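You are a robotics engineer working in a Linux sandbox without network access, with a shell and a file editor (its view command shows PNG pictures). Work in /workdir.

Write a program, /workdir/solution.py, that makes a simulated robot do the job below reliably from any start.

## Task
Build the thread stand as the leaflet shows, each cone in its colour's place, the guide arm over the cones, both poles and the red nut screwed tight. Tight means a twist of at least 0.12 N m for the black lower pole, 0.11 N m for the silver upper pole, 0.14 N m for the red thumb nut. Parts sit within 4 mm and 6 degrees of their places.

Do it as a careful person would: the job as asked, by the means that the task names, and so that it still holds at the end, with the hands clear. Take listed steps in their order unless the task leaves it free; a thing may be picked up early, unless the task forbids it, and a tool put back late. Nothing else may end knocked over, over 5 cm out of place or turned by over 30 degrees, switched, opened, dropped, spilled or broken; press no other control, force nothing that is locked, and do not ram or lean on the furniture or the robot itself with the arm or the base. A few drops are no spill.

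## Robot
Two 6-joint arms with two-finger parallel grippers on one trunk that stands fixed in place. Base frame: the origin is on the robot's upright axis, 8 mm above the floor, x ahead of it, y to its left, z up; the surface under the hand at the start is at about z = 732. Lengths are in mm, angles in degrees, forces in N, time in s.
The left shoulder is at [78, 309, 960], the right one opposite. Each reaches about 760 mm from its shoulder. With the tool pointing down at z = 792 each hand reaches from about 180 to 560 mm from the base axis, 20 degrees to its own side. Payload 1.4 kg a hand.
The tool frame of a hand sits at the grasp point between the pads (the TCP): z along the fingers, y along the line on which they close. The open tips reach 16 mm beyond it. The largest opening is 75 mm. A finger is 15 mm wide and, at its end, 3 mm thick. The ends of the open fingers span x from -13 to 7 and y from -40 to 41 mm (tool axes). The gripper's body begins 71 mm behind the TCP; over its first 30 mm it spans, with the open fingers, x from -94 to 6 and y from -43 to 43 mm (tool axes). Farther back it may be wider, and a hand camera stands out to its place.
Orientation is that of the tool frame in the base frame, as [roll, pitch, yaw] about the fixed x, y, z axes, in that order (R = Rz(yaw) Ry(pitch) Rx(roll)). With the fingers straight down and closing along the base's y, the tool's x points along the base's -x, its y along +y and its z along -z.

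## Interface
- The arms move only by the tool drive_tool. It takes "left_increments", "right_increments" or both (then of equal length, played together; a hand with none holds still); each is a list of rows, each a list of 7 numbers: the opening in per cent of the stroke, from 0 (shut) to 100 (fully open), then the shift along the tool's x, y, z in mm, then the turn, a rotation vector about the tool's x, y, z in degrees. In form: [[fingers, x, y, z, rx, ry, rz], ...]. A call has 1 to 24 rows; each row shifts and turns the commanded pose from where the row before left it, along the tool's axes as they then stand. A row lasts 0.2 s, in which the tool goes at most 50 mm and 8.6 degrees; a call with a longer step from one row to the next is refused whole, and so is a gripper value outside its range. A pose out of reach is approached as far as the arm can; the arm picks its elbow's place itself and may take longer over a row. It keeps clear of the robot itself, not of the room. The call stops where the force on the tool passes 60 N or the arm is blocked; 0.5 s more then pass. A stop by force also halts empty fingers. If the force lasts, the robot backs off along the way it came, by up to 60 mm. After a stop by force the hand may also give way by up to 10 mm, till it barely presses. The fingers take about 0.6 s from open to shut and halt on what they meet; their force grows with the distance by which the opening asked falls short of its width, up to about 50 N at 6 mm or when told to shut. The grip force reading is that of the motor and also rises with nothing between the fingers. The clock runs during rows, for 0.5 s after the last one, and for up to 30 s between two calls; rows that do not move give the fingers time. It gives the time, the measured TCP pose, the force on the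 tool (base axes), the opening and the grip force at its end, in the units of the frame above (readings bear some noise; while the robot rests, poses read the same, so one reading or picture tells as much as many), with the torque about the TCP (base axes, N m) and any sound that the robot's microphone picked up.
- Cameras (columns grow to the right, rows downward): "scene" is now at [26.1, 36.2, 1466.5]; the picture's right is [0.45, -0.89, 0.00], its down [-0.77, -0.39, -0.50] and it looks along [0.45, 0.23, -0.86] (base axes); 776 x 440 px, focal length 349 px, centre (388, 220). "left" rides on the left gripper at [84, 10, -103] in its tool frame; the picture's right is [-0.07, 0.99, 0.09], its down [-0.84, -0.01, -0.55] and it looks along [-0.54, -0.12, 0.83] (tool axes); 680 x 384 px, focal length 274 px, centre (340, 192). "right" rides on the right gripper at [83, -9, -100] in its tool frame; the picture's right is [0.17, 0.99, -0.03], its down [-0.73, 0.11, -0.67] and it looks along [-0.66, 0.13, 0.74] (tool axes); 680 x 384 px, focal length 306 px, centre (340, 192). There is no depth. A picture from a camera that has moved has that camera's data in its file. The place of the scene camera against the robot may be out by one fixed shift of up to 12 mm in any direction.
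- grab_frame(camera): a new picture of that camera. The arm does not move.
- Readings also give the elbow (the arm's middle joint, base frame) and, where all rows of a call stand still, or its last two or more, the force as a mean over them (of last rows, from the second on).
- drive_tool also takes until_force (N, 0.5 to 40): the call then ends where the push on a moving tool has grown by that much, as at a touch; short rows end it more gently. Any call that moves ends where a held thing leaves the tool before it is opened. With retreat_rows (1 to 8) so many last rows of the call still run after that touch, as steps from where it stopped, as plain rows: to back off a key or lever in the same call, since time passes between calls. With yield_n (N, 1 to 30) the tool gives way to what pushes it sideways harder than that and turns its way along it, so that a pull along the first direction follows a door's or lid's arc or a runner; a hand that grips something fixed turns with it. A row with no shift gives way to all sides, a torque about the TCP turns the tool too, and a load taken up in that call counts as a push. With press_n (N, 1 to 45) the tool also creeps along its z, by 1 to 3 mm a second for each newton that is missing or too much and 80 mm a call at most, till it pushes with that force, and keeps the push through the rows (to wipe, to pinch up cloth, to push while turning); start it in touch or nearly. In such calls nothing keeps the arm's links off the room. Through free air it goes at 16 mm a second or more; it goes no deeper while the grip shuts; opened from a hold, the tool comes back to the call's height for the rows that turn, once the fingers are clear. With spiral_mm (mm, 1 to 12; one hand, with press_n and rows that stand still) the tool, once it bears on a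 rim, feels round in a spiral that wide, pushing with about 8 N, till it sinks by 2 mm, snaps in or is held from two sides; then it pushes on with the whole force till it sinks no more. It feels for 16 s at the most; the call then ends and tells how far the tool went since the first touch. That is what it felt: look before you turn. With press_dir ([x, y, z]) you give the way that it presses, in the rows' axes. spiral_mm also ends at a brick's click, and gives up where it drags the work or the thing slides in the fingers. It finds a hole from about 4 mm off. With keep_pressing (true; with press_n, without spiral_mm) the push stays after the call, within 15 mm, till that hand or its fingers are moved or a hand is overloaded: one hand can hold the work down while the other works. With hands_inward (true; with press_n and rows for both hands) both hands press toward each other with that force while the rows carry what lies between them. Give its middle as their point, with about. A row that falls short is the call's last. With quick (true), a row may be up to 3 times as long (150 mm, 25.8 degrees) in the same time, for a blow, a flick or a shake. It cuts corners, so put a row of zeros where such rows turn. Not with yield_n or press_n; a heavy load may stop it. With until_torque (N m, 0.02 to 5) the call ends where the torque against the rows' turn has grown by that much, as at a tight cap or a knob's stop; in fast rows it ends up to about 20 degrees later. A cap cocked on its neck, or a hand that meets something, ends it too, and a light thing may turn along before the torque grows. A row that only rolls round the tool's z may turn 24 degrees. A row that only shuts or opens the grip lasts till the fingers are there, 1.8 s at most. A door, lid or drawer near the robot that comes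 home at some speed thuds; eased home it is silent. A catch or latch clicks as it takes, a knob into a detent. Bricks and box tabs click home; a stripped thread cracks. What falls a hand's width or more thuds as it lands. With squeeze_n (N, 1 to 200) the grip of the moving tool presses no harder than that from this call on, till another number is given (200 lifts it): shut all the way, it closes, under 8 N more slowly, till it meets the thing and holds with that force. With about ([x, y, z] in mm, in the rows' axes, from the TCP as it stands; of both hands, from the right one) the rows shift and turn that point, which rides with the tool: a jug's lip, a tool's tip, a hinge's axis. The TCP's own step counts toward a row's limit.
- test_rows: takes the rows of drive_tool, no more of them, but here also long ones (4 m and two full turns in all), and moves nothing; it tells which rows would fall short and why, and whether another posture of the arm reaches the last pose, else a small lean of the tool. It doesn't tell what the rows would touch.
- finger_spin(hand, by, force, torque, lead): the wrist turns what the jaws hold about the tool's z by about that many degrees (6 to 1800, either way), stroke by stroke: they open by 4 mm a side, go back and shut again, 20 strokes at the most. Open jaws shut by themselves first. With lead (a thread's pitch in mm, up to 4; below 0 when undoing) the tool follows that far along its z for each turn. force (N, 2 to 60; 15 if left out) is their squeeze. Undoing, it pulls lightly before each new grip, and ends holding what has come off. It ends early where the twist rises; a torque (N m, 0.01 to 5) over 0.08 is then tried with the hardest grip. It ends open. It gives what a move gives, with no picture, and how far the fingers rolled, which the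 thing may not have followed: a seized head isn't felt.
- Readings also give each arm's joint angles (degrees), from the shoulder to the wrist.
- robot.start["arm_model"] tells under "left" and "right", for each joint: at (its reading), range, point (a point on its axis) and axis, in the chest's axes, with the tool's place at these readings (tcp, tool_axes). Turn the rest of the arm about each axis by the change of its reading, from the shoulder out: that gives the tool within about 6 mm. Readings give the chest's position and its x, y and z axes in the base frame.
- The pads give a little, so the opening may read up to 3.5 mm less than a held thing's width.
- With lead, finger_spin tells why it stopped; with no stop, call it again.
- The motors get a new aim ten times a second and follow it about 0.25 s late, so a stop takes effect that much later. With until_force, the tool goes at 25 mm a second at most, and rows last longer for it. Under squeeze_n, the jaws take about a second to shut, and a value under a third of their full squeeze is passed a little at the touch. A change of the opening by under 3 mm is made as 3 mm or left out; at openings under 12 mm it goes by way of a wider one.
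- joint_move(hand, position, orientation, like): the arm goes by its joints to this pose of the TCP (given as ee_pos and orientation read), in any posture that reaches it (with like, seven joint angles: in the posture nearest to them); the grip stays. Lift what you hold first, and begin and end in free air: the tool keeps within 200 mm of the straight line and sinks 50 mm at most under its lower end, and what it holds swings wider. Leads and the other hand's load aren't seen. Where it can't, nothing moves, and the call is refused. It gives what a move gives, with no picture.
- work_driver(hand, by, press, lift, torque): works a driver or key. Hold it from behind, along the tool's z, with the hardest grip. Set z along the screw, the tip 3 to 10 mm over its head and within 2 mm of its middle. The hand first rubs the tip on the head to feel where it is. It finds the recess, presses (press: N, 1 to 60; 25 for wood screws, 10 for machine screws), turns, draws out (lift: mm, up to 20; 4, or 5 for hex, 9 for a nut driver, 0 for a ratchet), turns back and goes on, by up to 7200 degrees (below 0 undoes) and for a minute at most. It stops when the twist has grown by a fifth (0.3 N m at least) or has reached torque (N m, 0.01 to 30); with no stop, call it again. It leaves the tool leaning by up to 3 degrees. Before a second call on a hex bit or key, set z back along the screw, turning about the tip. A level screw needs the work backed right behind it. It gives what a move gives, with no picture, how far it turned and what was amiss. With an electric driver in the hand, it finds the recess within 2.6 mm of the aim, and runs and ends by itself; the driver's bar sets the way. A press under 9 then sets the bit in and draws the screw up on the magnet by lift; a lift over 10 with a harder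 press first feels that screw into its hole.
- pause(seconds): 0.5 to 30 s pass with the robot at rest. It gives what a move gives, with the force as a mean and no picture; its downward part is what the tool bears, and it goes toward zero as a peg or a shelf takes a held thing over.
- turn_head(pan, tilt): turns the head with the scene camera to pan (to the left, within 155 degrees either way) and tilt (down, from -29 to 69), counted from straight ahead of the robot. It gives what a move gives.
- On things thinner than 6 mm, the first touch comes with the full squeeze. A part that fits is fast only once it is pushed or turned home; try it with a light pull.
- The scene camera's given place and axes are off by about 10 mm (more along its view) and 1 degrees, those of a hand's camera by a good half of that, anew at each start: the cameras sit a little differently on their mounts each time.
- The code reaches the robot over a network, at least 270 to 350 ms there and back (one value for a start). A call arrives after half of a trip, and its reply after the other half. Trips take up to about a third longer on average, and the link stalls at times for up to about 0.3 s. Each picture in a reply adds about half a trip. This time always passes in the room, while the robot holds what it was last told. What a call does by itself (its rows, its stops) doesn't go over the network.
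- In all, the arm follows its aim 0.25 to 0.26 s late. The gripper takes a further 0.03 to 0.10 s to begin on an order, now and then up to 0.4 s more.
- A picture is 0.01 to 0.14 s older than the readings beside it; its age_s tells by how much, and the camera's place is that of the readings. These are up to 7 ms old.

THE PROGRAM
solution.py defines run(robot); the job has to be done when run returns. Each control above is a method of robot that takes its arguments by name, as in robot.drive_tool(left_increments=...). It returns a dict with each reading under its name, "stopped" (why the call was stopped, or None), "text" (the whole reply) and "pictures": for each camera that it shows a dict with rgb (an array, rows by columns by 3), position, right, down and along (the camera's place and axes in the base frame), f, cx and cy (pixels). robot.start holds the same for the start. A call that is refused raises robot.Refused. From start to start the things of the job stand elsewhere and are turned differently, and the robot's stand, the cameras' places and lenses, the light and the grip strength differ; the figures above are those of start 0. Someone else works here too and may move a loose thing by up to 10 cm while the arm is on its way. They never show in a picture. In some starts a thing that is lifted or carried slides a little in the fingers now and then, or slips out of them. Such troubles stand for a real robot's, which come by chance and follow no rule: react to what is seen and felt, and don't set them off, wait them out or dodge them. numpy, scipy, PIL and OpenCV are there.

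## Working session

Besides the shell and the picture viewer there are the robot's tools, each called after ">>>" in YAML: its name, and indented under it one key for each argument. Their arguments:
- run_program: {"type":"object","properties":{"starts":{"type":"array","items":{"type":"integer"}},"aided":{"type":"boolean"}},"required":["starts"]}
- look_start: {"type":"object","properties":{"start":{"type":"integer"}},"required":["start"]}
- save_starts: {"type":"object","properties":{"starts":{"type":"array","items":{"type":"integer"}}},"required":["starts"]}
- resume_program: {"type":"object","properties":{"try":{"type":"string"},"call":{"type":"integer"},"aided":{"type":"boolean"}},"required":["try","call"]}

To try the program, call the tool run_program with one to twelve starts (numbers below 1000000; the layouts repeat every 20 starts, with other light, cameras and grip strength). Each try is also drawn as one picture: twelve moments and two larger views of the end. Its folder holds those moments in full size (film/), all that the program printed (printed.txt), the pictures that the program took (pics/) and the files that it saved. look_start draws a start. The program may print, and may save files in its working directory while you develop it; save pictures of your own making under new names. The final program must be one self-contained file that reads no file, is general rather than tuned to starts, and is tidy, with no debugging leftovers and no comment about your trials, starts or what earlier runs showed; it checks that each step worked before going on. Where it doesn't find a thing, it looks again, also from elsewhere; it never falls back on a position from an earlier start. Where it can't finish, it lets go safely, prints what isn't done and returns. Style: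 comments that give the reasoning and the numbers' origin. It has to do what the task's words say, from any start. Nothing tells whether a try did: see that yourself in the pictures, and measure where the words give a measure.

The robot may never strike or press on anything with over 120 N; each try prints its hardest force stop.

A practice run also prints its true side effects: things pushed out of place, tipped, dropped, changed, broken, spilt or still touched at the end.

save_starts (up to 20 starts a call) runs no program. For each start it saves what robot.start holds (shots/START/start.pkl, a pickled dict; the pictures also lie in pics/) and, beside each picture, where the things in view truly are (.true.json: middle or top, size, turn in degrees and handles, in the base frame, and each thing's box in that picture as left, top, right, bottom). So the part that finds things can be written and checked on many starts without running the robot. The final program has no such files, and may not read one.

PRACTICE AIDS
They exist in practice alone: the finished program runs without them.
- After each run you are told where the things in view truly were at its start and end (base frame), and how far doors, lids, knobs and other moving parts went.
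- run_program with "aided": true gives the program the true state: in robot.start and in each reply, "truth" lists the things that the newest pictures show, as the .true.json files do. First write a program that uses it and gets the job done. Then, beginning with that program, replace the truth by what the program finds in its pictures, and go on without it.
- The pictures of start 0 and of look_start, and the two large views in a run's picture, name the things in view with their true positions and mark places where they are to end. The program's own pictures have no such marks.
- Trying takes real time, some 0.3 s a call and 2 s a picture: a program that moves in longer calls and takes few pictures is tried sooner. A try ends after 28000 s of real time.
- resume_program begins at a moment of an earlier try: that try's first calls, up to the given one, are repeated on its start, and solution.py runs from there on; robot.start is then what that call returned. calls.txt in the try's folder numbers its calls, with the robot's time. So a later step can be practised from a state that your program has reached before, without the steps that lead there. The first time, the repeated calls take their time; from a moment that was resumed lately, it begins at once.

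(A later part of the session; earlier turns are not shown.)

```bash
cd /workdir && cat src/j_main.py && cat src/h_plan.py
```

```text
# ----------------------------------------------------------------------------
# The job.
# ----------------------------------------------------------------------------
SLANTS = {"spindle": [75, 60, 45], "eyelet": [15, 30, 54]}      # tilts to let go at, if the wrist can do no better


def clear_hands(rig, at_any_rate=False):
    """Get both arms free of the work, put down what they still hold, and park them. A spindle is hard
    to get upright again, so it stays in the hand unless it has to go."""
    world = rig.world
    for hand in sorted(HANDS, key=lambda hand: world.held(hand) is not None):
        arm = rig.arms[hand]
        with suppress(Trouble):
            check_hold(rig, hand)
        rig.relax(hand)
        thing = world.held(hand)
        if thing is None and rig.opening[hand] == 0:
            rig.fingers(hand, min(STROKE, arm.gap + 15))
        room, T = Room(world, hand), arm.pose()
        if room.around(arm.q) < 10:
            ways = [shifted(T, Z * up) for up in (30, 60, 110)] + [backed_off(T)] * (thing is None)
            with suppress(Trouble):
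                rig.line(hand, max(ways, key=lambda way: room.along([between(T, way, 0.8), way], enough=20)), step=8)
        keep = thing is None or thing.kind == "spindle" and not at_any_rate
        for tilt in () if keep else rests(thing) + SLANTS.get(thing.kind, []):
            if world.held(hand):
                for stop in sorted(table_stops(world, thing, [tilt], [rig.holds[hand]]), key=lambda stop: stop.cost):
                    with suppress(NoWay):
                        if stop.ways and world.held(hand):
                            set_down(rig, hand, stop)
        with suppress(NoWay):
            rig.park(hand)


def persist(rig, step, *arguments, tries=8):
    """Do a step; after trouble, get clear, look again and repeat it."""
    for done in range(1, tries + 1):
        try:
            return step(rig, *arguments)
        except Trouble as trouble:
            if done == tries:
                raise
            print("Trying again:", trouble)
            with suppress(Trouble):
                clear_hands(rig, done > 1)
            overlook(rig)


def set_aside(rig, thing, reserved=()):
    """Move a loose part to a free place on the table. A makeshift grip is too unsure to stand one up with."""
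    for cornered in (False, True):
        source = present_stop(rig.world, thing, cornered)
        tilts = rests(thing)[-1:] if cornered and on_its_side(source.pose) else rests(thing)
        stops = table_stops(rig.world, thing, tilts, source.ways, reserved)
        carry = min((easiest_carry(source, stop) for stop in stops), key=lambda carry: carry.cost, default=None)
        if carry and carry.hold:
            debug("aside", thing.kind, cornered, thing.pose()[:3, 3], carry.hold, source.ways[carry.hold], carry.target.pose[:3, 2:].T)
            take(rig, thing, carry)
            return set_down(rig, carry.hold.hand, carry.target)
    raise Trouble("no hand can set the %s aside" % thing.kind)


def unload(rig, carrier):
    """Move what lies on the guide arm or the foot to the table."""
    for thing in loose_parts(rig.world):
        if thing in rig.world.things and thing.kind not in CARRIERS and touches(thing, carrier):
            set_aside(rig, thing)


FARTHEST_STUD = 600     # mm from a shoulder; by the arm's model, the top of the stand is out of reach beyond 630
FOOT_LEEWAY = 38        # mm that the foot may be slid: well inside the 5 cm that the task allows


def draw_foot_closer(rig, origin):
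    """Slide a foot that stands too far away toward the nearer arm, by its boss."""
    world, foot = rig.world, rig.world.one("foot")
    T = foot.pose()
    root = rig.arms[nearest_hand(foot.point(foot.axis))].frames()[0, :3, 3]
    away = level(foot.point(foot.axis) - root)
    others = np.vstack([t.point(t.shape.cloud) for t in world.things if t is not foot])
    shifts = [np.zeros(3)] + [shift for length in (14, 21, 29, FOOT_LEEWAY - 2) for shift in ring(length, 0, 24)
                              if norm(level(T[:3, 3] + shift - origin)) < FOOT_LEEWAY
                              and foot.shape.distance(apply(inv(shifted(T, shift)), others) / foot.scale()).min() > 10]
    shift = min(shifts, key=lambda shift: norm(away + shift))
    if norm(away) < FARTHEST_STUD or norm(away + shift) > norm(away) - 12:
        return
    carry = easiest_carry(Stop(world, foot, T, 0), Stop(world, foot, shifted(T, shift), 0))
    if carry.hold:
        hand, arm = carry.hold.hand, rig.arms[carry.hold.hand]
        debug("draw", norm(away), shift, carry.hold)
        take(rig, foot, carry)
        goal = shifted(arm.pose(), shift)
        rig.line(hand, goal, step=3, touching=True)
        # It takes about 10 N, for which the soft arm has to aim a centimetre farther.
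        lag = level(goal[:3, 3] - arm.pose()[:3, 3])
        rig.line(hand, shifted(goal, unit(lag) * min(norm(lag), 14)), step=2, touching=True)
        let_go(rig, hand, world.table, shifted(T, level(foot.pose()[:3, 3] - T[:3, 3])))
        rig.park(hand)
        overlook(rig)
        if not confirm(rig, hand, foot):
            raise Trouble("the foot doesn't show where it was slid to")
        debug("drawn", foot.pose()[:3, 3] - T[:3, 3], apart(T, foot.pose()))


def stand_before(foot, kind):
    """The bodies of the stand as far as it may be built when a part of this kind is fetched."""
    upper = BOSS_TOP + LOWER_SHOULDER
    stages = [("lower pole", [FOOT_STUD], BOSS_TOP), ("spindle", FOOT_HOLES, SPINDLE_REST),
              ("dish", FOOT_HOLES, FOOT_TOP), (CONES[0], FOOT_HOLES, CONE_REST), ("upper pole", [FOOT_STUD], upper),
              ("guide arm", [np.subtract(FOOT_STUD, GUIDE_HUB)], upper + UPPER_SHOULDER)]
    count = {"lower pole": 0, "spindle": 2, "dish": 3, "centre": 3, "guide arm": 5, "nut": 6, "eyelet": 6}.get(kind, 4)
    return [(SHAPES[part], pose(foot.pose()[:3, :3], foot.point((*at, z))), foot.scale())
            for part, places, z in stages[:count] for at in places]


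def clear_site(rig):
    """Bring forward the parts that the growing stand would shut in."""
    world, foot = rig.world, rig.world.one("foot")
    unload(rig, foot)
    for thing in loose_parts(world):
        if thing in world.things and norm(thing.point(thing.axis) - foot.point(foot.axis)) < 260:
            stand = stand_before(foot, thing.kind)
            later = Stop(world, thing, thing.pose(), 30, reserved=stand).cost
            if later > 45 and later > Stop(world, thing, thing.pose(), 30).cost + 35:
                set_aside(rig, thing, stand)


def find_in_seat(rig, seat):
    """A part that slips out right over its seat may drop in by itself. Returns it, if it has.
    An eyelet that lies toppled there is noted as a loose one."""
    world, parent, hand = rig.world, seat.on.root(), nearest_hand(seat.entry())
    thing = world.add(seat.kind, parent, np.eye(4), np.zeros(6))
    thing.put(parent, inv(parent.pose()) @ seat.pose(thing, seat.free), lying(0.5, height=1, tilt=1))
    thing.built = True
    with suppress(Trouble):
        clear_hands(rig)
        shows = confirm(rig, hand, thing) and thing.match > 0.7
        view = rig.look(hand)
        if thing.shown > 0.3 and has_colour(world, view, thing):
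            if has_toppled(rig, thing, seat, [view]):
                thing.built = False
                return None
            if shows:
                return thing
    world.forget(thing)
    return None


def seat_part(rig, hand, seat, yaw):
    """Put the held part into its seat, and return it."""
    thing = rig.world.held(hand)
    try:
        cameras = insert(rig, hand, seat, yaw)
    except Trouble:
        with suppress(Trouble):
            check_hold(rig, hand)
        if thing not in rig.world.things and norm(level(rig.arms[hand].pose()[:3, 3] - seat.entry())) < 25:
            thing = find_in_seat(rig, seat)
            if thing:
                return thing
        raise
    leave(rig, hand, seat, cameras)
    return thing


def fit_part(rig, seat):
    """Bring a loose part of the right kind to a seat. Returns it."""
    world, kind = rig.world, seat.kind
    overlook(rig)
    for _ in range(6):
        look_for(rig, kind)
        loose = [t for t in world.all(kind) if not t.built]
        if not loose:
            thing = find_in_seat(rig, seat)
            if thing:
                return thing
            raise Trouble("no loose %s can be found" % kind)
        if kind == "guide arm":
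            unload(rig, loose[0])
        goal = Stop(world, loose[0], seat.pose(loose[0], seat.free), seat.free + 18)
        hand = next((hand for hand in HANDS if world.held(hand) in loose), None)
        if hand is None:
            loose.sort(key=lambda thing: plan_carry(world, thing, goal, False).cost if len(loose) > 1 else 0)
            loose.sort(key=lambda thing: not touches(thing, world.one("foot")))     # it would be in the others' way
            plans = ((thing, plan_carry(world, thing, goal)) for thing in loose)
            thing, carry = next(((thing, carry) for thing, carry in plans if carry.cost < np.inf), (None, None))
            if carry is None and kind in world.cornered:        # a second search has come to the same
                world.cornered.remove(kind)
                set_aside(rig, min(loose, key=lambda thing: present_stop(world, thing, True).cost))
                continue
            if carry is None:
                world.cornered.add(kind)
                for thing in [t for t in loose if t.parent is world.table and kind in world.missed]:
                    world.dismiss(thing)        # it may only have looked like the one that was missed
                raise Trouble("no hand can bring the %s to its seat" % kind)
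            debug(kind, thing.pose()[:3, 3], "%.0f" % carry.cost, carry.hold, carry.target is goal or carry.target.pose[:3, 2:].T)
            hand, on_bar = carry.hold.hand, kind == "eyelet" and thing.parent is not world.table
            take(rig, thing, carry)
            if carry.target is not goal:
                set_down(rig, hand, carry.target)
                continue
            if on_bar:      # only on the table can it be told which way up it is
                clear_hands(rig)
                continue
        if rig.holds[hand] not in goal.ways:
            raise Trouble("the seat of the %s is out of reach" % kind)
        return seat_part(rig, hand, seat, goal.ways[rig.holds[hand]].yaw)
    raise Trouble("the %s doesn't get to its seat" % kind)


def fit_and_screw(rig, seat, short=-np.inf):
    """Bring a threaded part to its seat and screw it down, to short mm from tight. Returns it."""
    for _ in range(3):
        thing = persist(rig, fit_part, seat)
        persist(rig, screw, thing, seat, short, tries=3)
        if thing in rig.world.things:
            return thing
    raise Trouble("the %s keeps falling off its stud" % seat.kind)


def fit_row(rig, seats):
    """Fill three seats, the farthest first, so that no hand has to reach over a finished one."""
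    far = sorted(seats, key=lambda seat: -min(norm(seat.entry() - root) for root in ROOTS.values()))
    parts = {seat: persist(rig, fit_part, seat) for seat in far}
    return [parts[seat] for seat in seats]


def on_spindles(kinds, spindles, rest):
    """Seats on the spindles for parts that come to rest so high over the foot's underside."""
    return [Seat(kind, spindle, Z * SPINDLE_LENGTH, SPINDLE_LENGTH + SPINDLE_REST - rest)
            for kind, spindle in zip(kinds, spindles)]


STEPS = ("finding the kit", "the lower pole", "the spindles", "the dishes", "the centres", "the cones",
         "the upper pole", "the guide arm", "the nut", "the eyelets", "the last check")


def build(rig):
    """The leaflet's steps in its order; yields after each of STEPS."""
    cones = persist(rig, survey, tries=3)
    foot = rig.world.one("foot")
    for origin in [foot.pose()[:3, 3]] * 2:       # twice, as the pads may slip off the tapered boss
        persist(rig, draw_foot_closer, origin, tries=3)
    persist(rig, clear_site, tries=4)
    yield
    lower = fit_and_screw(rig, Seat("lower pole", foot, (*FOOT_STUD, STUD_TOP), *THREADS["lower pole"]))
    yield
    spindles = fit_row(rig, [Seat("spindle", foot, (*at, FOOT_TOP), FOOT_TOP - SPINDLE_REST) for at in FOOT_HOLES])
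    yield
    for kinds, rest in ((["dish"] * 3, FOOT_TOP), (["centre"] * 3, CENTRE_REST), (cones, CONE_REST)):
        fit_row(rig, on_spindles(kinds, spindles, rest))
        yield
    upper = fit_and_screw(rig, Seat("upper pole", lower, Z * LOWER_TOP, *THREADS["upper pole"]))
    yield
    guide = persist(rig, fit_part, Seat("guide arm", upper, Z * UPPER_TOP, UPPER_TOP - UPPER_SHOULDER))
    yield
    seat = Seat("nut", upper, Z * UPPER_TOP, *THREADS["nut"])
    nut = fit_and_screw(rig, seat, 1.5)
    persist(rig, square, guide, tries=3)
    persist(rig, screw, nut, seat, tries=3)
    yield
    fit_row(rig, [Seat("eyelet", guide, (*at, GUIDE_TOP), EYELET_STEM) for at in GUIDE_HOLES])
    yield
    # A push at the bar's end can ease the threads below it. A twist of the nut passes through all three.
    persist(rig, screw, nut, seat, tries=3)
    if abs(persist(rig, skew, guide, tries=2)) > 6:
        raise Trouble("the guide arm has turned away from the cones")
    yield


def run(robot):
    rig, done = Rig(robot), 0
    try:
        for _ in build(rig):
            done += 1
        twists = ["%s %.2f N m" % (t.kind, t.twist) for t in rig.world.things if t.twist is not None]
        print("The thread stand is built. Tightened to: %s." % ", ".join(twists))
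    except Exception as error:      # whatever it is, the hands have to be got clear
        print("Stopped: %s. Not done: %s." % (error, ", ".join(STEPS[done:])))
    with suppress(Trouble):
        clear_hands(rig, True)


# ----------------------------------------------------------------------------
# Choosing grips. The stand is too far and too high for fingers that point straight
# down, so they lean forward. They always close level, across the part's axis.
# ----------------------------------------------------------------------------
class Grip:
    """How a kind of part is held. places: where on its axis the pads may take it, and how far
    behind their tips (low parts get the very tips); lift: what frees it from where it stands;
    makeshifts: more places, only good enough to fetch it out of a corner."""

    def __init__(self, places, width, squeeze, lift=30.0, makeshifts=()):
        self.places, self.width, self.squeeze, self.lift, self.makeshifts = places, width, squeeze, lift, makeshifts
        self.gap = min(STROKE, width + 18)


HARD = 200      # as a squeeze: no limit, which gives about 50 N
# A rod that slips on its way up sinks back into the rack, and may then be held by its very top. Its lift allows
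# for that: a spindle stands 38 mm deep and can slide by 48 mm, a pole sits on a 10 mm peg and can slide by 33 mm.
GRIPS = {
    "lower pole": Grip([(95, 11), (65, 11), (30, 11)], 16.5, HARD, 62, [(110, 11), (10, 11)]),
    "upper pole": Grip([(70, 11), (45, 11), (22, 11)], 15.0, HARD, 62, [(90, 11), (8, 11)]),
    "spindle": Grip([(60, 11), (85, 11), (25, 11)], 7.4, HARD, 100, [(97, 11), (43, 11), (8, 11)]),
    "centre": Grip([(12, 0), (20, 0), (20, 7)], 35.0, 30), "guide arm": Grip([(9.5, 0)], 20.6, 50),
    "nut": Grip([(8, 0), (13, 3.5)], 28.5, 26), "eyelet": Grip([(9.5, 0), (12.5, 3.5)], 13.8, 25),
    "foot": Grip([(FOOT_TOP + 5.5, 0)], 23.0, HARD), "dish": Grip([(9, 0)], 20.2, 40),
    **{cone: Grip([(76, 9)], 46.0, 25, 30, [(85, 4), (62, 4), (40, 4), (20, 4)]) for cone in CONES},
}
YAWS = np.array(sorted(range(-100, 101, 10), key=abs))      # from the arm's own direction
PITCHES = sorted({*range(-180, 180, 6), 45, 51, 56})    # finer where the arm reaches farthest
BEST_PITCH = 36     # leaves the wrist mid-range over the stand and the camera a good view


def tool_at(point, yaw, pitch, bite, floor=0.0):
    """The tool pose that has a point between the pads, bite behind the tips, which stay off the floor.
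    At the very tips it is the lower corner of a leaning pad that holds."""
    R = tool_turn(yaw, pitch)
    T = pose(R, point - R @ (0 if bite else pitch / 12, 0, 15 - bite))
    return shifted(T, Z * max(0.0, floor + 1.5 - apply(T, TIP_CORNERS)[:, 2].min()))


class Hold(NamedTuple):
    """A hand's place on a part; pitch counts from the part's axis, side from the guide arm's bar."""
    hand: str
    height: float
    bite: float
    pitch: float
    side: float = None

    def tool(self, thing, T, yaw, lean=0.0):
        """The tool pose with the part at T, its axis leaning by lean toward the hand's heading yaw."""
        floor = (thing.shape.cloud @ T[2, :3]).min() * thing.scale() + T[2, 3]
        point = apply(T, (thing.axis + Z * self.height) * thing.scale())
        return tool_at(point, yaw, wrap(self.pitch - lean), self.bite, floor)


class Seat:
    """Where a part goes: its axis meets the point `at` of the thing `on`, and from there it sinks
    by depth, the last mm of that (thread) by being screwed."""

    def __init__(self, kind, on, at, depth, thread=0.0):
        self.kind, self.on, self.at = kind, on, at
        self.depth, self.free = depth * on.scale(), (depth - thread) * on.scale()
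        self.friction = [0.08]      # N m that the arm reads while the part turns freely

    def entry(self):
        return self.on.point(self.at)

    def pose(self, thing, sunk):
        """The pose of the part when it has sunk so far; it heads as the foot does."""
        R = self.on.root().pose()[:3, :3]
        return pose(R, self.entry() - Z * sunk - R @ thing.axis * thing.scale())


def backed_off(T):
    """Where the hand waits before it takes a part and after it has let go."""
    return shifted(T, Z * 12 - 45 * T[:3, 2])


def access_cost(room, T, gap, lift, limit=np.inf):
    """How awkward it is to reach a tool pose from behind and to go straight up from it; inf if it can't be
    done or is above limit. A stretched arm strays, so a straight elbow counts."""
    arm, poses = room.arm, [backed_off(T), T, shifted(T, Z * lift)]
    cost = abs(wrap(yaw_of(T) - heading(T[:3, 3] - arm.root))) / 4
    q = arm.solve(T) if cost < limit else None
    if joint_room(q) < 0:
        return np.inf
    least = min(joint_room(q), *(joint_room(arm.solve(P)) for P in poses[::2]))
    cost += 1.2 * max(0, 15 - least) + 0.6 * max(0, 60 - q[2])
    clear = room.around(q, gap, 20) if least >= 0 and cost < limit else 0
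    if clear > 3.5 and cost + 3 * (20 - clear) < limit:
        clear = room.along(poses, gap, clear)
    return cost + 3 * (20 - clear) if clear > 3.5 else np.inf


def fits_hand(thing, T, tool):
    """Whether the part at T stays clear of the palm and the camera."""
    P = apply(T, thing.shape.cloud * thing.scale())
    return all(shape.distance(apply(inv(B), P)).min() > 5 for shape, B, _ in hand_bodies(tool, 0)[2:])


def least_gap(thing, T, tool):
    """The opening that lets the fingers pass all of the part at T that they overlap, with 3.5 mm a side."""
    x, y, z = apply(inv(tool) @ T, thing.shape.cloud * thing.scale()).T
    return 7 + 2 * np.abs(y[(z < 18) & (x < 8) & (x > z - 24)]).max(initial=0)       # the finger's outline, plus 3 mm


FALLEN = 35     # degrees; a part that is tilted less only leans on something


def on_its_side(T):
    return FALLEN < tilt_of(T) < 180 - FALLEN


def stances(T, root):
    """(yaw, lean): the headings from which level jaws can take a part at T, and how far it leans that way."""
    axis, spin = T[:3, 2], heading(T[:3, 0])
    if on_its_side(T):
        return [(heading(axis), tilt_of(T)), (heading(axis) + 180, -tilt_of(T))]
    axes = [(yaw, turn(-Z * yaw) @ axis) for yaw in spin + np.round(heading(T[:3, 3] - root) - spin, -1) + YAWS]
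    return [(yaw, np.arctan2(ahead, up) / RAD) for yaw, (ahead, aside, up) in axes if abs(aside) < np.sin(11 * RAD)]


class Way(NamedTuple):
    """How a hand gets a Hold on a part: from which stance, how far askew of that, and with what opening."""
    cost: float
    yaw: float
    lean: float
    askew: float
    gap: float


class Stop:
    """A pose in which a part rests, with the easiest Way for each Hold that a hand can have on it there.
    Where it is cornered, the fingers may come barely open and askew: as they shut, they turn it square."""

    def __init__(self, world, thing, T, lift, only=None, reserved=(), cornered=False):
        self.pose, self.lift, self.ways, grip = T, lift, {}, GRIPS[thing.kind]
        places = [*grip.places, *grip.makeshifts] if cornered or only else grip.places
        widest = 90 if thing.kind in ("eyelet", "centre") else 60       # these two are about as long as wide
        askews = range(-widest, widest + 1, 15) if cornered and on_its_side(T) else [0]
        for hand in (hand for hand in HANDS if norm(level(T[:3, 3] - ROOTS[hand])) < 820):
            room = Room(world, hand, [thing], True, reserved)
            for (yaw, lean), place, pitch, askew in itertools.product(stances(T, ROOTS[hand]), places, PITCHES, askews):
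                side = round(yaw - heading(T[:3, 0])) % 360 if thing.kind == "guide arm" else None
                hold = Hold(hand, *place, pitch, side)
                upright = abs(lean) < FALLEN
                if -45 < wrap(pitch - lean) < 85 and (hold.bite or upright) and (only is None or hold in only):
                    # A hold that has come to nothing more than once gives way to others.
                    tries = sum(kind == thing.kind and old[:2] == hold[:2] and abs(old.pitch - pitch) < 10
                                for kind, old in world.tried)
                    extra = 4 * places.index(place) + abs(pitch - BEST_PITCH) / 4 * upright
                    extra += 8 * max(0, tries - 1) ** 2 + 12 * abs(np.sin(2 * askew * RAD))
                    tool, limit = hold.tool(thing, T, yaw + askew, lean), self.ways.get(hold, [np.inf])[0] - extra
                    gap = least_gap(thing, T, tool) if cornered else grip.gap
                    cost = access_cost(room, tool, gap, lift, limit) if gap <= STROKE else np.inf
                    if cost < limit and fits_hand(thing, T, tool):
                        self.ways[hold] = Way(cost + extra, yaw, lean, askew, gap)
        self.cost = min((way.cost for way in self.ways.values()), default=np.inf)


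def present_stop(world, thing, cornered=False):
    """Where a part is now. A lying rod has nothing to be drawn out of."""
    T, lift = thing.pose(), GRIPS[thing.kind].lift
    return Stop(world, thing, T, min(lift, 45) if on_its_side(T) else lift, cornered=cornered)


class Carry(NamedTuple):
    cost: float
    hold: Hold
    source: Stop
    target: Stop


def easiest_carry(source, target):
    costs = {hold: way.cost + target.ways[hold].cost for hold, way in source.ways.items() if hold in target.ways}
    hold = min(costs, key=costs.get, default=None)
    return Carry(costs.get(hold, np.inf), hold, source, target)


def free_poses(world, thing, R):
    """Roomy poses on the table: between the arms, and close in front of each, where its wrist turns farthest.
    R is the part's turn as the nearer arm sees it."""
    others = KDTree(np.vstack([t.point(t.shape.cloud)[:, :2] for t in world.things if t is not thing]))
    own, options = thing.shape.cloud[::len(thing.shape.cloud) // 80 + 1] * thing.scale(), []
    # A standing part could topple over the table's edge; a lying one may roll a little toward its neighbours.
    margin, least = (50, 25) if on_its_side(pose(R)) else (25 + thing.shape.radius, 18)
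    for spot in itertools.product(range(250, 600, 20), range(-400, 620, 20), [world.table_z()]):
        if max(depth_in(patch, spot) for patch in world.table_patches) > margin:
            away = turn(Z * heading(spot - ROOTS[nearest_hand(spot)]))
            T = shifted(resting_pose(thing.kind, away @ R, thing.scale()), spot)
            room = others.query(apply(T, own)[:, :2])[0].min()
            options += [(min(room, 70), T)] * int(room > least)
    best = {np.argmax([room - 0.35 * norm(T[:2, 3] - wish) for room, T in options])
            for wish in ((380, 0), (300, 0), (470, 0), (320, 300), (320, -300)) if options}
    return [options[i][1] for i in best]


def table_stops(world, thing, tilts, only=None, reserved=()):
    """Stops on the bare table, with the part's top tilted so far away from the arm or toward it."""
    return [Stop(world, thing, T, 30, only, reserved) for tilt in tilts
            for spin in ((0, -90, 90, 180) if thing.kind == "guide arm" else (0, 180) if tilt % 180 else (0,))
            for T in free_poses(world, thing, turn(Z * spin) @ turn(Y * tilt))]


def rests(thing):
    """The tilts at which a part may be put down. One that stands on its head is righted by way of lying.
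    The wrist can't quite lay it flat from there, but it sinks onto its side from 14 degrees short."""
    tilt, upright = tilt_of(thing.pose()), [0] * (thing.kind != "spindle")
    if thing.kind not in FALLEN_TILTS or (tilt < FALLEN and upright):
        return upright
    flat = FALLEN_TILTS[thing.kind][-1]
    return upright + ([flat, flat + 14, 180] if tilt > 180 - FALLEN else [flat])


def plan_carry(world, thing, goal, detours=True):
    """The first Carry on the easiest way to a goal Stop, with the cost of the whole way (inf if there is none).
    Where no one hold suits both ends, the part is set down on the table and taken anew."""
    source = present_stop(world, thing)
    direct = easiest_carry(source, goal)
    detour = 90 if "pole" in thing.kind else 40     # a pole left standing by itself may topple
    if not detours or direct.cost <= source.cost + goal.cost + detour:
        return direct
    stops = table_stops(world, thing, rests(thing))
    best = {stop: easiest_carry(stop, goal) for stop in [source, *stops]}
    for _, a, b in itertools.product(range(3), best, stops):
        first = easiest_carry(a, b)
        if first.cost + detour + best[b].cost < best[a].cost:
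            best[a] = first._replace(cost=first.cost + detour + best[b].cost)
    return best[source]


def plan_strokes(world, thing):
    """(Hold, first yaw, last yaw) of the widest clockwise stroke on a part that is screwed."""
    grip, T, best = GRIPS[thing.kind], thing.pose(), (-np.inf, None)
    for hand in HANDS:
        room = Room(world, hand, [thing], close_work=True)
        for pitch, place in itertools.product(range(0, 85, 6), grip.places[:2]):
            hold, run = Hold(hand, *place, pitch), []
            for yaw in heading(T[:3, 3] - room.arm.root) + np.arange(-50, 51, 10):
                tool = hold.tool(thing, shifted(T, -Z * 4), yaw)      # it sinks as it is screwed
                q = room.arm.solve(tool)
                free = (joint_room(q) > 5 and room.around(q, grip.gap, 12) > 10 and fits_hand(thing, T, tool)
                        and joint_room(room.arm.solve(backed_off(shifted(tool, Z * 6)))) > 1)
                run = run + [(yaw, q[2])] if free else []
                merit = len(run) - abs(pitch - BEST_PITCH) / 20 - max(0, 60 - min([60] + [e for _, e in run])) / 7
                if len(run) > 2 and merit > best[0]:
                    best = merit, (hold, run[-1][0], run[0][0])
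    if best[1] is None:
        raise Trouble("no hand can turn the %s" % thing.kind)
    return best[1]


def plan_pinch(world, guide, swing_by):
    """(hand, tool pose) at which shutting fingers swing the guide arm so far, or as far as they open."""
    rooms = {hand: Room(world, hand, close_work=True) for hand in HANDS}
    for limit in (14, 9, 5):
        T = turned(guide.pose(), Z * np.clip(swing_by, -limit, limit), guide.point(guide.axis))
        pinches = [(hand, tool_at(apply(T, at), heading(T[:3, 0]) + spin + back, pitch, 6))
                   for at, spin in (((0, -8, 2), 90), ((-70, -36.8, 2), 0), ((70, -36.8, 2), 0))
                   for hand, back, pitch in itertools.product(HANDS, (0, 180), (24, 36, 48))]
        costs = [access_cost(rooms[hand], tool, STROKE, 10) for hand, tool in pinches]
        if min(costs) < np.inf:
            debug(" pinch", limit, np.argmin(costs) // 12, "%.0f" % min(costs))
            return pinches[np.argmin(costs)]
    raise NoWay("no hand can swing the guide arm")
```

```bash
cd /workdir && cat src/i_skills.py
```

```text
# ----------------------------------------------------------------------------
# Taking, setting down, inserting and screwing.
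# ----------------------------------------------------------------------------
def lose(world, thing):
    """Note that a part has fallen; the search for it begins on the table below."""
    thing.put(world.table, pose(p=level(thing.pose()[:3, 3])), np.zeros(6))
    world.miss(thing)


def check_hold(rig, hand):
    """The pads give, so the opening reads up to 3.5 mm less than the part's width."""
    thing = rig.world.held(hand)
    if thing and rig.arms[hand].gap < GRIPS[thing.kind].width * 0.8 - 3.5:
        lose(rig.world, thing)
        raise Trouble("the %s slipped out of the fingers" % thing.kind)


def is_cocked(thing, gap):
    """The fingers hide most of an eyelet, but their opening tells: square between the pads, it dents them
    by 0.3 to 1.5 mm. From corner to corner it is wider than that, from face to face narrower."""
    return thing.kind == "eyelet" and not -0.1 < GRIPS["eyelet"].width * thing.scale() - gap < 2.5


def reach_for(rig, hand, thing, tool, gap):
    """Bring the fingers, open by gap, round a part, looking at it on the way. tool() is the pose for it."""
    def check_place():
        if thing not in world.things or np.any(np.greater(apart(planned, tool()), (20, 90))):
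            raise Trouble("the %s is no longer where it was" % thing.kind)

    world, planned = rig.world, tool()
    rig.park(OTHER[hand])
    rig.fingers(hand, gap)
    if not thing.built:
        look_at(rig, hand, thing, 30, 260)
    for attempt in range(4):
        check_place()
        aim = backed_off(tool())
        rig.go(hand, aim)
        view = rig.look(hand)
        if thing not in view.found and not attempt and not is_fallen_rod(thing.kind, thing.pose()):
            if not confirm(rig, hand, thing) and thing in world.things and thing.parent is world.table:
                world.dismiss(thing)
        elif thing in world.things and apart(aim, backed_off(tool()))[0] < 4:
            break
    if thing not in world.things or Room(world, hand, [thing], True).along([backed_off(tool()), tool()], gap) < 1:
        raise Trouble("the way to the %s isn't free" % thing.kind)
    stopped = rig.line(hand, between(backed_off(tool()), tool(), 0.3), tool(), step=5)
    debug("  approach %.1f" % (rig.arms[hand].pose() - tool())[2, 3])
    if stopped or (rig.arms[hand].pose() - tool())[2, 3] > 9:       # friction holds a free hand up by 5 mm at most
        raise Trouble("the hand met something beside the %s" % thing.kind)
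    rig.look(hand)
    check_place()
    rig.settle(hand, tool(), 0.8, 0.9)


def grasp(rig, hand, thing):
    """Shut slowly at first; at full speed, the pad that arrives first flicks a light part aside."""
    grip = GRIPS[thing.kind]
    rig.fingers(hand, 0, squeeze_n=6)
    if grip.width < 12:     # so nearly shut, the gripper takes up a new squeeze only by way of a wider opening
        rig.fingers(hand, 12, squeeze_n=grip.squeeze)
    rig.fingers(hand, 0, squeeze_n=grip.squeeze)


def take(rig, thing, carry):
    hold = carry.hold
    hand, arm, way = hold.hand, rig.arms[hold.hand], carry.source.ways[hold]

    def tool():
        yaw, lean = min(stances(thing.pose(), arm.root), key=lambda stance: abs(wrap(stance[0] - way.yaw)))
        return hold.tool(thing, thing.pose(), yaw + way.askew, lean)

    rig.world.tried.append((thing.kind, hold))
    reach_for(rig, hand, thing, tool, way.gap)
    if thing.kind == "spindle" and on_its_side(thing.pose()):       # so thin that the tips have to touch down
        rig.line(hand, shifted(tool(), -Z * 3), step=1.5, touching=True)
    grasp(rig, hand, thing)
    # The pads centre the part between them, turn one that lies askew, and may square one that leans.
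    local = inv(arm.pose()) @ turned(thing.pose(), Z * way.askew, thing.point(thing.axis + Z * hold.height))
    askew = swing(local[:3, 2], local[:3, 2] * (1, 0, 1)) * (tilt_of(thing.pose()) > 5)
    local = turned(local, askew / 2, Z * (15 - hold.bite))
    local[1, 3] -= apply(local, (thing.axis + Z * hold.height) * thing.scale())[1]
    thing.put(arm, local, np.zeros(6))
    thing.loosen(thing.doubt(Z * 8, (0.5, 0.2, 0.5), np.add((0.6, 1.0, 0.6), norm(askew) / 2)))
    if abs(way.lean) > FALLEN:
        thing.loosen(thing.leeway())
    rig.holds[hand] = hold
    check_hold(rig, hand)
    stopped = rig.line(hand, shifted(arm.pose(), Z * carry.source.lift), step=7)
    check_hold(rig, hand)
    if stopped:
        raise Trouble("the %s doesn't come free" % thing.kind)
    if thing.kind in RODS:
        rig.look(hand)      # to see how far it has slid


def over(thing, T, yaw, lean=0.0):
    """The tool pose that brings a held part to T. A round part may head any way, so the hand heads to yaw."""
    local = thing.relative()
    axis = local[:3, 2]
    across = unit(Y - axis * axis[1])
    R = turn(Z * yaw) @ turn(Y * lean) @ np.array([np.cross(across, axis), across, axis])
    if thing.kind == "guide arm":
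        R = turn(Z * (heading(T[:3, 0]) - heading(R @ local[:3, 0]))) @ R
    mouth = thing.axis * thing.scale()
    return pose(R, apply(T, mouth) - R @ apply(local, mouth))


def let_go(rig, hand, parent, T):
    """Open the fingers and draw back; the part stays on parent, about at T."""
    thing = rig.world.held(hand)
    rig.relax(hand)
    rig.fingers(hand, GRIPS[thing.kind].gap)
    thing.put(parent, inv(parent.pose()) @ T, lying(0, thing.kind in CARRIERS or on_its_side(T)))
    thing.loosen(thing.leeway())
    withdraw(rig, hand)


def withdraw(rig, hand):
    rig.line(hand, backed_off(rig.arms[hand].pose()), step=8)


def set_down(rig, hand, stop):
    """Put the held part on the table."""
    world, thing, way = rig.world, rig.world.held(hand), stop.ways[rig.holds[hand]]

    def aim(up):
        T = over(thing, stop.pose, way.yaw, way.lean)
        lowest = apply(T, [*apply(thing.relative(), thing.shape.cloud * thing.scale()), *TIP_CORNERS])[:, 2].min()
        return shifted(T, Z * (world.table_z() + up - lowest))

    rig.go(hand, aim(25))
    rig.look(hand)
    rig.line(hand, aim(5), step=6)
    rig.settle(hand, aim(4), 2, 2)
    rig.line(hand, aim(-2.5), step=2, touching=True)
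    check_hold(rig, hand)
    let_go(rig, hand, world.table, stop.pose)
    rig.look(hand)


ENTERED = 3.6       # mm; a part that is caught on the rim seems to sink by up to 3 mm, as the arm bends


def insert(rig, hand, seat, yaw):
    """Line the held part up over its seat, and lower it until it rests there. Returns the cameras that see it."""
    world, arm, thing = rig.world, rig.arms[hand], rig.world.held(hand)

    def aim(sunk, aside=0.0):
        return shifted(over(thing, seat.pose(thing, sunk), yaw), aside)

    def sunk():
        return (seat.entry() - thing.point(thing.axis))[2]

    def lower(to, aside, step):
        check_hold(rig, hand)
        rig.line(hand, aim(to, aside), step=step, touching=True, until_force=22)
        trace(rig, hand, "lower %.0f" % to, thing, seat)

    def stir(to, aside):
        """Circle and rock while pushing; that finds a mouth close by and frees a part that is cocked in it.
        A blocked hand creeps forward by about as much as it lacks in depth, so the aim swings back by that.
        It ends turning clockwise, so as not to undo a thread that has taken. The nut only turns that way,
        as it could take the pole along."""
        T, back, angles = aim(to, aside), ahead * np.clip(to - sunk(), 0, 5), np.arange(0, 1081, 60)
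        spins = angles / 135 if thing.kind == "nut" else 4 * np.sin(angles * RAD)
        shifts = [turn(Z * a) @ X * 1.7 - back * np.sin(a * RAD / 6) for a in angles[:-1]] + [-back / 4]
        rig.line(hand, *[shifted(turned(T, -Z * spin, seat.entry()), shift) for spin, shift in zip(spins, shifts)],
                 step=3.5, touching=True)
        trace(rig, hand, "stir %.0f" % to, thing, seat)

    def enter(attempt):
        """A part that lands on the rim skates forward as the wrist bends, so aim short of the hole.
        Later attempts go round that aim, in case the pictures are a little off."""
        aside = -ahead * (1.1 if attempt or thing.kind == "eyelet" else 0.6)
        aside += 0.45 * np.sqrt(max(attempt - 1, 0)) * turn(Z * 137.5 * attempt) @ ahead
        rig.line(hand, aim(-5, aside), step=5, until_force=22)
        rig.look(hand)
        rig.settle(hand, aim(-3, aside), 0.6)
        trace(rig, hand, "hover", thing, seat)
        lower(min(seat.free + 3, 6), aside, 2)
        if sunk() < ENTERED:
            stir(min(seat.free + 3, 6), aside)

    def push_home():
        """It follows a leaning spindle, which is where it should be at the bottom. The last stretch goes
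        in steps, since a hand that is blocked far from its aim would shove the stand away."""
        aside, bottom = level(seat.on.point(seat.at - Z * seat.free) - seat.entry()), seat.free + 3.5
        if sunk() < seat.free - 30:
            lower(seat.free - 12, aside, 5)
            if sunk() > seat.free - 18:
                rig.aims.pop(hand, None)        # what it lacks here is sag, not pressure
        for to in (bottom - 18, bottom - 9, bottom):
            if to - sunk() < 15 and (to - sunk() > 4 or to == bottom):
                lower(to, aside - ahead, 3)
        if sunk() < seat.free - 1:
            stir(min(bottom, sunk() + 8), aside)

    def beside():
        return norm(level(seat.entry() - thing.point(thing.axis)))

    def thread_holds():
        """A light pull tells whether the thread has taken; a long one would tip the stand."""
        before = sunk()
        rig.line(hand, shifted(arm.pose(), Z * 8), step=2, touching=True)
        look()
        trace(rig, hand, "pulled", thing, seat)
        holds = sunk() > max(before - 2, seat.free - 3) and beside() < 3
        rig.relax(hand)
        return holds

    def look():
        check_hold(rig, hand)
        return [t for camera in cameras for t in rig.look(camera).found]

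    def watch_across(line_of_sight):
        """Bring the other camera to where it sees the seat at right angles to some heading."""
        return watch(rig, OTHER[hand], seat.entry() + Z * 2,
                     lambda y, p, d: abs(abs(wrap(y - line_of_sight)) - 90) / 2 + abs(p - 25) / 2 + d / 4, way)

    # A rod can slide down by 4 cm without falling out, so it is first looked at from higher up.
    heights = [up for up in (55, 34) if thing.kind in RODS and Room(world, hand).along([aim(-up), aim(-18)]) > 0] + [18]
    rig.go(hand, aim(-heights[0]), 0 if on_its_side(thing.pose()) else heights[0] - 18)
    if seat.on.kind == "spindle":
        seat.on.loosen(0.5 * seat.on.leeway()[:, 3:])       # it rocks in its hole
    # The hand's own camera can't tell how far out the part is; the other one, from the side, can.
    way = [body for T in (aim(seat.free), aim(seat.free / 2), backed_off(aim(seat.free)))
           for body in world.arm_bodies(hand, arm.solve(T), STROKE)]
    cameras, ahead, held = [hand], turn(Z * yaw) @ X, thing.relative()
    if thing.kind not in CONES and watch_across(yaw):
        cameras.append(OTHER[hand])
    for up in heights[1:]:
        look()
        rig.line(hand, aim(-up), step=6)
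    stuck = False
    for attempt in range(10):
        if attempt:
            follow_stand(world, rig.picture("scene"))
        # With a flat grip, the hand's own camera may not see the seat at all; then a third side has to tell.
        if attempt > 1 and not stuck and len(cameras) > 1 and watch_across(yaw_of(rig.arms[OTHER[hand]].pose())):
            rig.look(OTHER[hand])
            watch_across(yaw)
        if seat.on not in look() and seat.on.kind in CARRIERS and seat.on not in rig.look("scene").found:
            raise Trouble("the %s isn't where it was" % seat.on.kind)
        if (apart(held, thing.relative())[1] > 18 or is_cocked(thing, arm.gap)) and not stuck:
            raise Trouble("the %s has turned in the fingers" % thing.kind)
        if stuck:
            stir(min(seat.free + 3.5, sunk() + 6), 0)
        else:
            enter(attempt)
        if seat.free > 5 and sunk() > ENTERED:
            push_home()
        rig.relax(hand)
        if seat.on.kind == "guide arm":
            seat.on.loosen(0.1 * seat.on.leeway()[:, 5:])       # the poles twist a little under a push
        look()
        trace(rig, hand, "rest", thing, seat)
        # The nut hardly sinks, but the stud's chamfer centres it.
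        short = 2.2 if thing.kind == "nut" and beside() < 1 else np.clip(0.6 * seat.free, 1.3, 3)
        near = beside() < np.clip(0.8 * seat.free, 2, 9)
        if near and -short < sunk() - seat.free < 2.5 + 0.1 * seat.free:
            return cameras
        if thing.kind in THREADS and sunk() > seat.free - 3 and thread_holds():
            return cameras
        # One that sticks part way in is cocked; the new pictures tell how to straighten it.
        stuck = near and 2.2 < sunk() < seat.free and attempt % 3 < 2
        if not stuck or attempt == 9:
            rig.line(hand, shifted(arm.pose(), Z * (max(sunk(), 0) + 9)), step=5)
        if attempt % 2:
            thing.loosen(thing.leeway())        # it may have slid in the fingers
    raise Trouble("the %s doesn't find its seat" % thing.kind)


def has_toppled(rig, thing, seat, views):
    """An eyelet's few edges also fit one that lies on the bar, or on its side in the hole. So see whether its
    colour shows outside the seat (of a seated one, 0.03 does at most) or a lying pose suits the pictures better.
    Pictures from other sides have to bear that out."""
    def seems_so(shots):
        likeliest = likeliest_pose(world, shots, thing.kind, [(T, False) for T in (seated, *toppled)])[1]
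        debug("  toppled?", round(tilt_of(likeliest)), np.array([overhang(world, view, thing, seated) for view, _ in shots]))
        return on_its_side(likeliest) or any(overhang(world, view, thing, seated) > 0.04 for view, _ in shots)

    world, seated = rig.world, seat.pose(thing, seat.free)
    # The middle of its head, 8.6 mm up its axis, would lie 5.6 mm over the hole.
    toppled = [pose(turn(Z * yaw) @ turn(X * 90), seat.entry() + Z * 5.6) @ pose(p=-Z * 8.6)
               for yaw in range(0, 360, 20)]
    return (thing.kind == "eyelet" and seems_so([shot_of(world, view, thing) for view in views])
            and seems_so(close_shots(rig, thing)))


def leave(rig, hand, seat, cameras):
    """Let go of a part in its seat, and see that it stays there."""
    world, thing = rig.world, rig.world.held(hand)
    T = seat.pose(thing, seat.free)
    thing.built = True
    world.tried.clear()
    let_go(rig, hand, seat.on.root(), T)
    if seat.free > 20:      # it went down so far on its pin that it can't have come off
        rig.look(hand)
        trace(rig, hand, "left", thing, seat)
        return
    if thing.kind != "spindle":     # that one is either in its hole or has fallen over
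        thing.loosen(lying(1.5, height=1))
    views = [rig.look(camera) for camera in cameras]
    trace(rig, hand, "left", thing, seat)
    toppled = has_toppled(rig, thing, seat, views)
    if not toppled and not any(thing in view.found for view in views) and not confirm(rig, hand, thing):
        world.forget(thing)
        raise Trouble("the %s doesn't show in its seat" % thing.kind)
    off = norm((thing.pose() - seat.pose(thing, seat.free))[:3, 3] * (1, 1, thing.kind not in THREADS))
    if toppled or off > max(2.8, seat.free - 1):
        thing.built = False
        raise Trouble("the %s sits beside its seat" % thing.kind)


def twist(rig, hand, thing, by, down=0.0, step=7.0, **options):
    """Turn the hand clockwise about a part's axis. Returns the torque against it at the end, in N m."""
    T, about, count = shifted(rig.arms[hand].pose(), -Z * down), thing.pose()[:3, 3], int(abs(by) / step) + 1
    rig.line(hand, *[turned(T, -Z * by * (i + 1) / count, about) for i in range(count)], touching=down > 0, **options)
    lever = rig.arms[hand].pose()[:3, 3] - about
    return rig.reply[hand + "_ft_torque"][2] + np.cross(lever / 1000, rig.reply[hand + "_force"])[2]


LEAD = 1.25         # mm a turn: the studs are M8
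TIGHT = 0.2         # N m beyond the arm's friction: the task's 0.11 to 0.14, and room for the reading's error
DRAG = 1.3          # degrees by which tightening the nut takes the guide arm along


def screw(rig, thing, seat, short=-np.inf):
    """Turn a part that sits on its thread until it is down and tight, or only until it is short mm from that.
    One that has fallen off before its first turn is forgotten."""
    if thing not in rig.world.things:
        return
    follow_stand(rig.world, rig.picture("scene"))
    hold, first, last = plan_strokes(rig.world, thing)
    hand, arm, grip, friction = hold.hand, rig.arms[hold.hand], GRIPS[thing.kind], seat.friction
    debug("strokes", (hold, first, last))

    def tool():
        return hold.tool(thing, thing.pose(), first)

    def left_to_go():
        return seat.depth - (seat.entry() - thing.pose()[:3, 3])[2]

    def regrip(sunk):
        rig.relax(hand)
        rig.fingers(hand, grip.width + 13)
        twist(rig, hand, thing, wrap(yaw_of(arm.pose()) - first))
        thing.local = shifted(thing.local, -Z * np.clip(left_to_go(), 0, sunk))
        if stalls:
            follow_stand(rig.world, rig.picture("scene"))
        thing.loosen(lying(0, height=1.5 if stalls and left_to_go() > 1.5 else 0.3))
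        rig.look(hand)
        rig.settle(hand, tool(), 1.2, 1.6)

    def tighten():
        """A stop on torque lets the arm spring back, which can undo the thread. So end with
        small steps that only go forward; the pads slip before anything can strip. Returns the twist reached."""
        twists = []
        while len(twists) < 8 and (len(twists) < 2 or sorted(twists[-4:])[-2] < 1.4 * TIGHT):
            twists.append(twist(rig, hand, thing, 5) - np.median(friction))
        debug(" final", np.array(twists), left_to_go(), np.median(friction))
        return sorted(twists[-4:])[-2]

    reach_for(rig, hand, thing, tool, grip.gap)
    lead, stalls, idle, slips = LEAD * (first - last) / 360, 2 * (thing.twist is not None), 0, 0
    for stroke in range(int((max(left_to_go(), 0) + 6) / lead) + 12):
        if left_to_go() < short:
            break
        if not stroke:
            grasp(rig, hand, thing)
        down = (stalls > 1 or idle > 3) and left_to_go() < 2
        squeeze = min(grip.squeeze + 9 * (slips + down), HARD)
        if rig.fingers(hand, 0, squeeze_n=squeeze) < 0.8 * grip.width - 3.5:
            if len(friction) == 1 and thing.twist is None:
                lose(rig.world, thing)
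            raise Trouble("the %s isn't between the fingers" % thing.kind)
        if down:
            # Poor pads slip on a thin pole before the reading is sure. The nut is twice as wide,
            # and the twist that it is given later passes through both poles.
            reached, slips = tighten(), slips + 1
            enough = TIGHT * (1.4 if squeeze < 50 else 1)
            if reached > enough or (slips > 3 and thing.kind != "nut" and left_to_go() < 1):
                thing.twist, local = reached, inv(thing.parent.pose()) @ seat.pose(thing, seat.depth)
                thing.put(thing.parent, local, lying(0.2, 0, 0.3, 0.2))
                break
            stalls, idle = 1, 2
            regrip(0)
            continue
        # A light push lets the thread take. Toward its end go slower, or the late stop would drag the foot round.
        push, step = 3.0 * (stroke < 2 and left_to_go() > 2), 2.5 if stalls else 4.3 if left_to_go() < 1.3 else 7
        torque = twist(rig, hand, thing, first - last, push, step, until_torque=0.25)
        stalls = stalls + 1 if rig.reply["stopped"] or torque > np.median(friction) + TIGHT else 0
        debug(" stroke", stroke, "%.2f %.1f" % (torque, left_to_go()), thing.match, rig.reply["stopped"])
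        idle += left_to_go() < 0.1
        if not stalls and left_to_go() > 1:
            friction.append(torque)
        regrip(lead)
    else:
        raise Trouble("the %s doesn't get tight" % thing.kind)
    rig.fingers(hand, grip.gap)
    withdraw(rig, hand)


def skew(rig, guide):
    """How far the guide arm's bar is turned from the row of cones. That shows best from above, to the head."""
    guide.parent.loosen(lying(0.2, 0.6, 0))
    if not fit_swing(rig.world, overlook(rig), guide) and not confirm(rig, nearest_hand(guide.pose()[:3, 3]), guide):
        raise Trouble("the guide arm doesn't show over the cones")
    debug(" skew", wrap(heading(guide.relative()[:3, 0])))
    return wrap(heading(guide.relative()[:3, 0]))


def pinch(rig, guide, swing_by):
    """Swing the guide arm by shutting the fingers lightly where its bar or its spoke should be."""
    confirm(rig, nearest_hand(guide.pose()[:3, 3]), guide)
    hand, tool = plan_pinch(rig.world, guide, swing_by)
    rig.park(OTHER[hand])
    rig.fingers(hand, STROKE)
    rig.go(hand, backed_off(tool))
    rig.line(hand, tool, step=8)
    rig.look(hand)
    rig.settle(hand, tool, 0.5)
    for opening in (55, 40, 28, 0, 45):
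        rig.fingers(hand, opening, squeeze_n=6)
    withdraw(rig, hand)


def square(rig, guide):
    """The guide arm swings freely until the nut is tight, so set it straight just before.
    At its ends, a degree makes 2 mm. A pinch is good to about that, so less is asked with each."""
    for allowed in (0.7, 0.8, 0.9, 1.0, 1.2, 1.4, 1.7, 2, 4):
        off = skew(rig, guide) - DRAG
        if abs(off) < allowed:
            return
        with suppress(NoWay):
            pinch(rig, guide, -off)
    raise Trouble("the guide arm stays askew")
```

```bash
cd /workdir && sed -n 1,60p src/e_find.py | head -5; grep -n "^def \|^[A-Z_]* = " src/e_find.py src/g_look.py; grep -n "0\.38\|rack" src/d_world.py src/e_find.py src/f_motion.py src/g_look.py
```

```text
# ----------------------------------------------------------------------------
# Finding things by colour. Colours are taken against the grey table in the same
# picture, as logarithms, which cancels the light and the camera's colour cast:
src/e_find.py:8:COLOURS = {
src/e_find.py:20:CARRIERS = {"rack": RACK_TOP, "foot": FOOT_TOP, "guide arm": GUIDE_TOP}      # flat things that others may lie on
src/e_find.py:21:KIT = {"foot": 1, "rack": 1, "guide arm": 1, "teal cone": 1, "orange cone": 1, "cream cone": 1, "lower pole": 1,
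src/e_find.py:25:def paint(view, bodies, grow=0):
src/e_find.py:38:def bodies_of(things):
src/e_find.py:42:def depth_in(outline, P):
src/e_find.py:46:def within_reach(world, P, margin=-10):
src/e_find.py:52:def sample(image, uv):
src/e_find.py:56:def pixels_of(view, uv):
src/e_find.py:60:def tones(world, view):
src/e_find.py:74:def find_table(world, view):
src/e_find.py:85:def note_changes(world, view):
src/e_find.py:103:def centre_contrast(world, view, tops):
src/e_find.py:114:def colour_mask(world, view, kind):
src/e_find.py:127:def is_fallen_rod(kind, T):
src/e_find.py:132:def has_colour(world, view, thing):
src/e_find.py:150:def resting_pose(kind, R, scale):
src/e_find.py:157:FALLEN_TILTS = {"eyelet": (54, 90), "spindle": (90,), "lower pole": (90,), "upper pole": (90,), "centre": (100,),
src/e_find.py:161:def resting_turns(kind, fallen):
src/e_find.py:174:def resting_place(world, view, kind, uv, height):
src/e_find.py:185:def best_overlap(world, view, kind, mask, unknown, blob, turns):
src/e_find.py:211:def loose_parts(world):
src/e_find.py:215:def touches(thing, carrier):
src/e_find.py:219:def overlaps_others(world, thing):
src/e_find.py:225:def guess_by_patches(world, view, kind, mask, unknown, fallen):
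src/e_find.py:243:def guess_centres(world, view, unknown):
src/e_find.py:258:def is_phantom(world, thing):
src/e_find.py:263:def plausible(world, view, thing):
src/e_find.py:267:def try_pose(world, view, kind, T, spread, ignore=None):
src/e_find.py:276:def trial(world, view, kind, T, spread, ignore=None):
src/e_find.py:287:def freedom(kind, T, shift, leaning=False):
src/e_find.py:293:def coverage(world, view, thing):
src/e_find.py:299:def overhang(world, view, thing, T):
src/e_find.py:307:def rod_merits(view, grey, P, radii):
src/e_find.py:320:def bed_heights(world, thing, places, radius):
src/e_find.py:332:def likeliest_rod(world, shots, thing):
src/e_find.py:371:def shot_of(world, view, thing):
src/e_find.py:377:def likeliest_pose(world, shots, kind, guesses):
src/e_find.py:400:def find_stud(world, shots, pole, T):
src/e_find.py:429:def possible_poses(world, shots, thing):
src/e_find.py:444:def find_by_change(world, view, kind):
src/e_find.py:458:def find_one(world, view, kind, fallen=False):
src/e_find.py:479:def find_fallen(world, view, kind):
src/e_find.py:486:def find_leaflet(world, view):
src/e_find.py:510:def read_colour_order(world, view):
src/e_find.py:526:def find_on_rack(world, view, kind):
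src/e_find.py:538:def find_missing(world, view):
src/e_find.py:554:def refit(world, view, thing):
src/e_find.py:576:def follow_slide(world, view, rod):
src/e_find.py:594:def relocate(world, view, carrier):
src/e_find.py:612:def follow_stand(world, view):
src/e_find.py:641:def fit_swing(world, view, guide):
src/e_find.py:653:def in_plain_view(view, thing):
src/e_find.py:658:def keep_up(world, view):
src/g_look.py:6:def watch(rig, hand, point, cost, reserved=()):
src/g_look.py:28:def near(yaw, pitch, distance):
src/g_look.py:33:def face(rig, hand, thing, side, distance=230):
src/g_look.py:45:def look_at(rig, hand, thing, side, distance=230):
src/g_look.py:50:def confirm(rig, hand, thing):
src/g_look.py:55:def overlook(rig, pan=15):
src/g_look.py:72:def close_shots(rig, thing):
src/g_look.py:84:def examine(rig, thing):
src/g_look.py:100:def search_views(rig, kind):
src/g_look.py:114:def look_for(rig, kind):
src/g_look.py:135:def calibrate(rig, hand):
src/g_look.py:160:def survey(rig):
src/d_world.py:312:    def track(self, view):
src/e_find.py:10:    "rack": ((-1.4, 0.13, -0.9), (0.1, 0.55, -0.2)),
src/e_find.py:20:CARRIERS = {"rack": RACK_TOP, "foot": FOOT_TOP, "guide arm": GUIDE_TOP}      # flat things that others may lie on
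src/e_find.py:21:KIT = {"foot": 1, "rack": 1, "guide arm": 1, "teal cone": 1, "orange cone": 1, "cream cone": 1, "lower pole": 1,
src/e_find.py:90:        before, bare, racked = world.backdrop
src/e_find.py:94:        for thing, home, pixels in racked:      # where nothing has changed, a spindle has dropped back into its hole
src/e_find.py:96:                world.add("spindle", world.one("rack"), home, lying(0.2, tilt=0.4))
src/e_find.py:99:        racked = [(t, t.home, paint(view, bodies_of([t]))) for t in world.things if t.parent is world.one("rack")]
src/e_find.py:100:        world.backdrop = logs, bare, racked
src/e_find.py:212:    return [t for t in world.things if t.parent is world.table and t.kind not in ("foot", "rack", "leaflet")]
src/e_find.py:343:    greys = [~colour_mask(world, view, "rack") & ~paint(view, others, 2) for view, _ in shots]
src/e_find.py:461:    others = [t for t in world.things if t.kind not in CARRIERS or vague or t.kind == "rack" and kind in CONES]
src/e_find.py:468:        # The rack's board is square, so its holes and block have to tell its front.
src/e_find.py:469:        spins = (0, 90, 180, 270) if kind == "rack" else (0,)
src/e_find.py:482:        return find_by_change(world, view, kind) or "pole" in kind and find_on_rack(world, view, kind)
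src/e_find.py:483:    return find_one(world, view, kind, fallen=True) or "pole" in kind and find_on_rack(world, view, kind)
src/e_find.py:526:def find_on_rack(world, view, kind):
src/e_find.py:527:    """The poles mirror the rack, so there they show by their edges rather than their colour.
src/e_find.py:529:    rack = world.one("rack")
src/e_find.py:530:    if rack is None:
src/e_find.py:532:    others = paint(view, bodies_of([t for t in world.things if t is not rack]), 2)
src/e_find.py:533:    trials = [trial(world, view, kind, pose(p=rack.point([x, 63, RACK_TOP])), lying(11), others) for x in (-43, 43)]
src/e_find.py:544:            thing = (find_on_rack if "pole" in kind else find_one)(world, view, kind)
src/e_find.py:547:            if kind == "rack":
src/e_find.py:595:    """Look all over a picture for the foot or the rack. If it shows better elsewhere, what is on it goes along."""
src/e_find.py:659:    """Track the known things in a picture. One that doesn't match is looked for close by. A loose
src/e_find.py:663:    found = world.track(view)
src/e_find.py:676:        elif thing.kind == "rack" and thing in found:
src/e_find.py:683:            elif thing.kind in ("foot", "rack"):
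src/g_look.py:79:            world.track(view)
src/g_look.py:91:    if not support or support < (0.38 if is_fallen_rod(thing.kind, T) else 0.48 if thing.kind in STEEL else 0.6):
src/g_look.py:139:    own = [t.pose()[:3, 3] for t in world.things if t.kind in (CONES if hand == "left" else ("rack", "guide arm"))]
```

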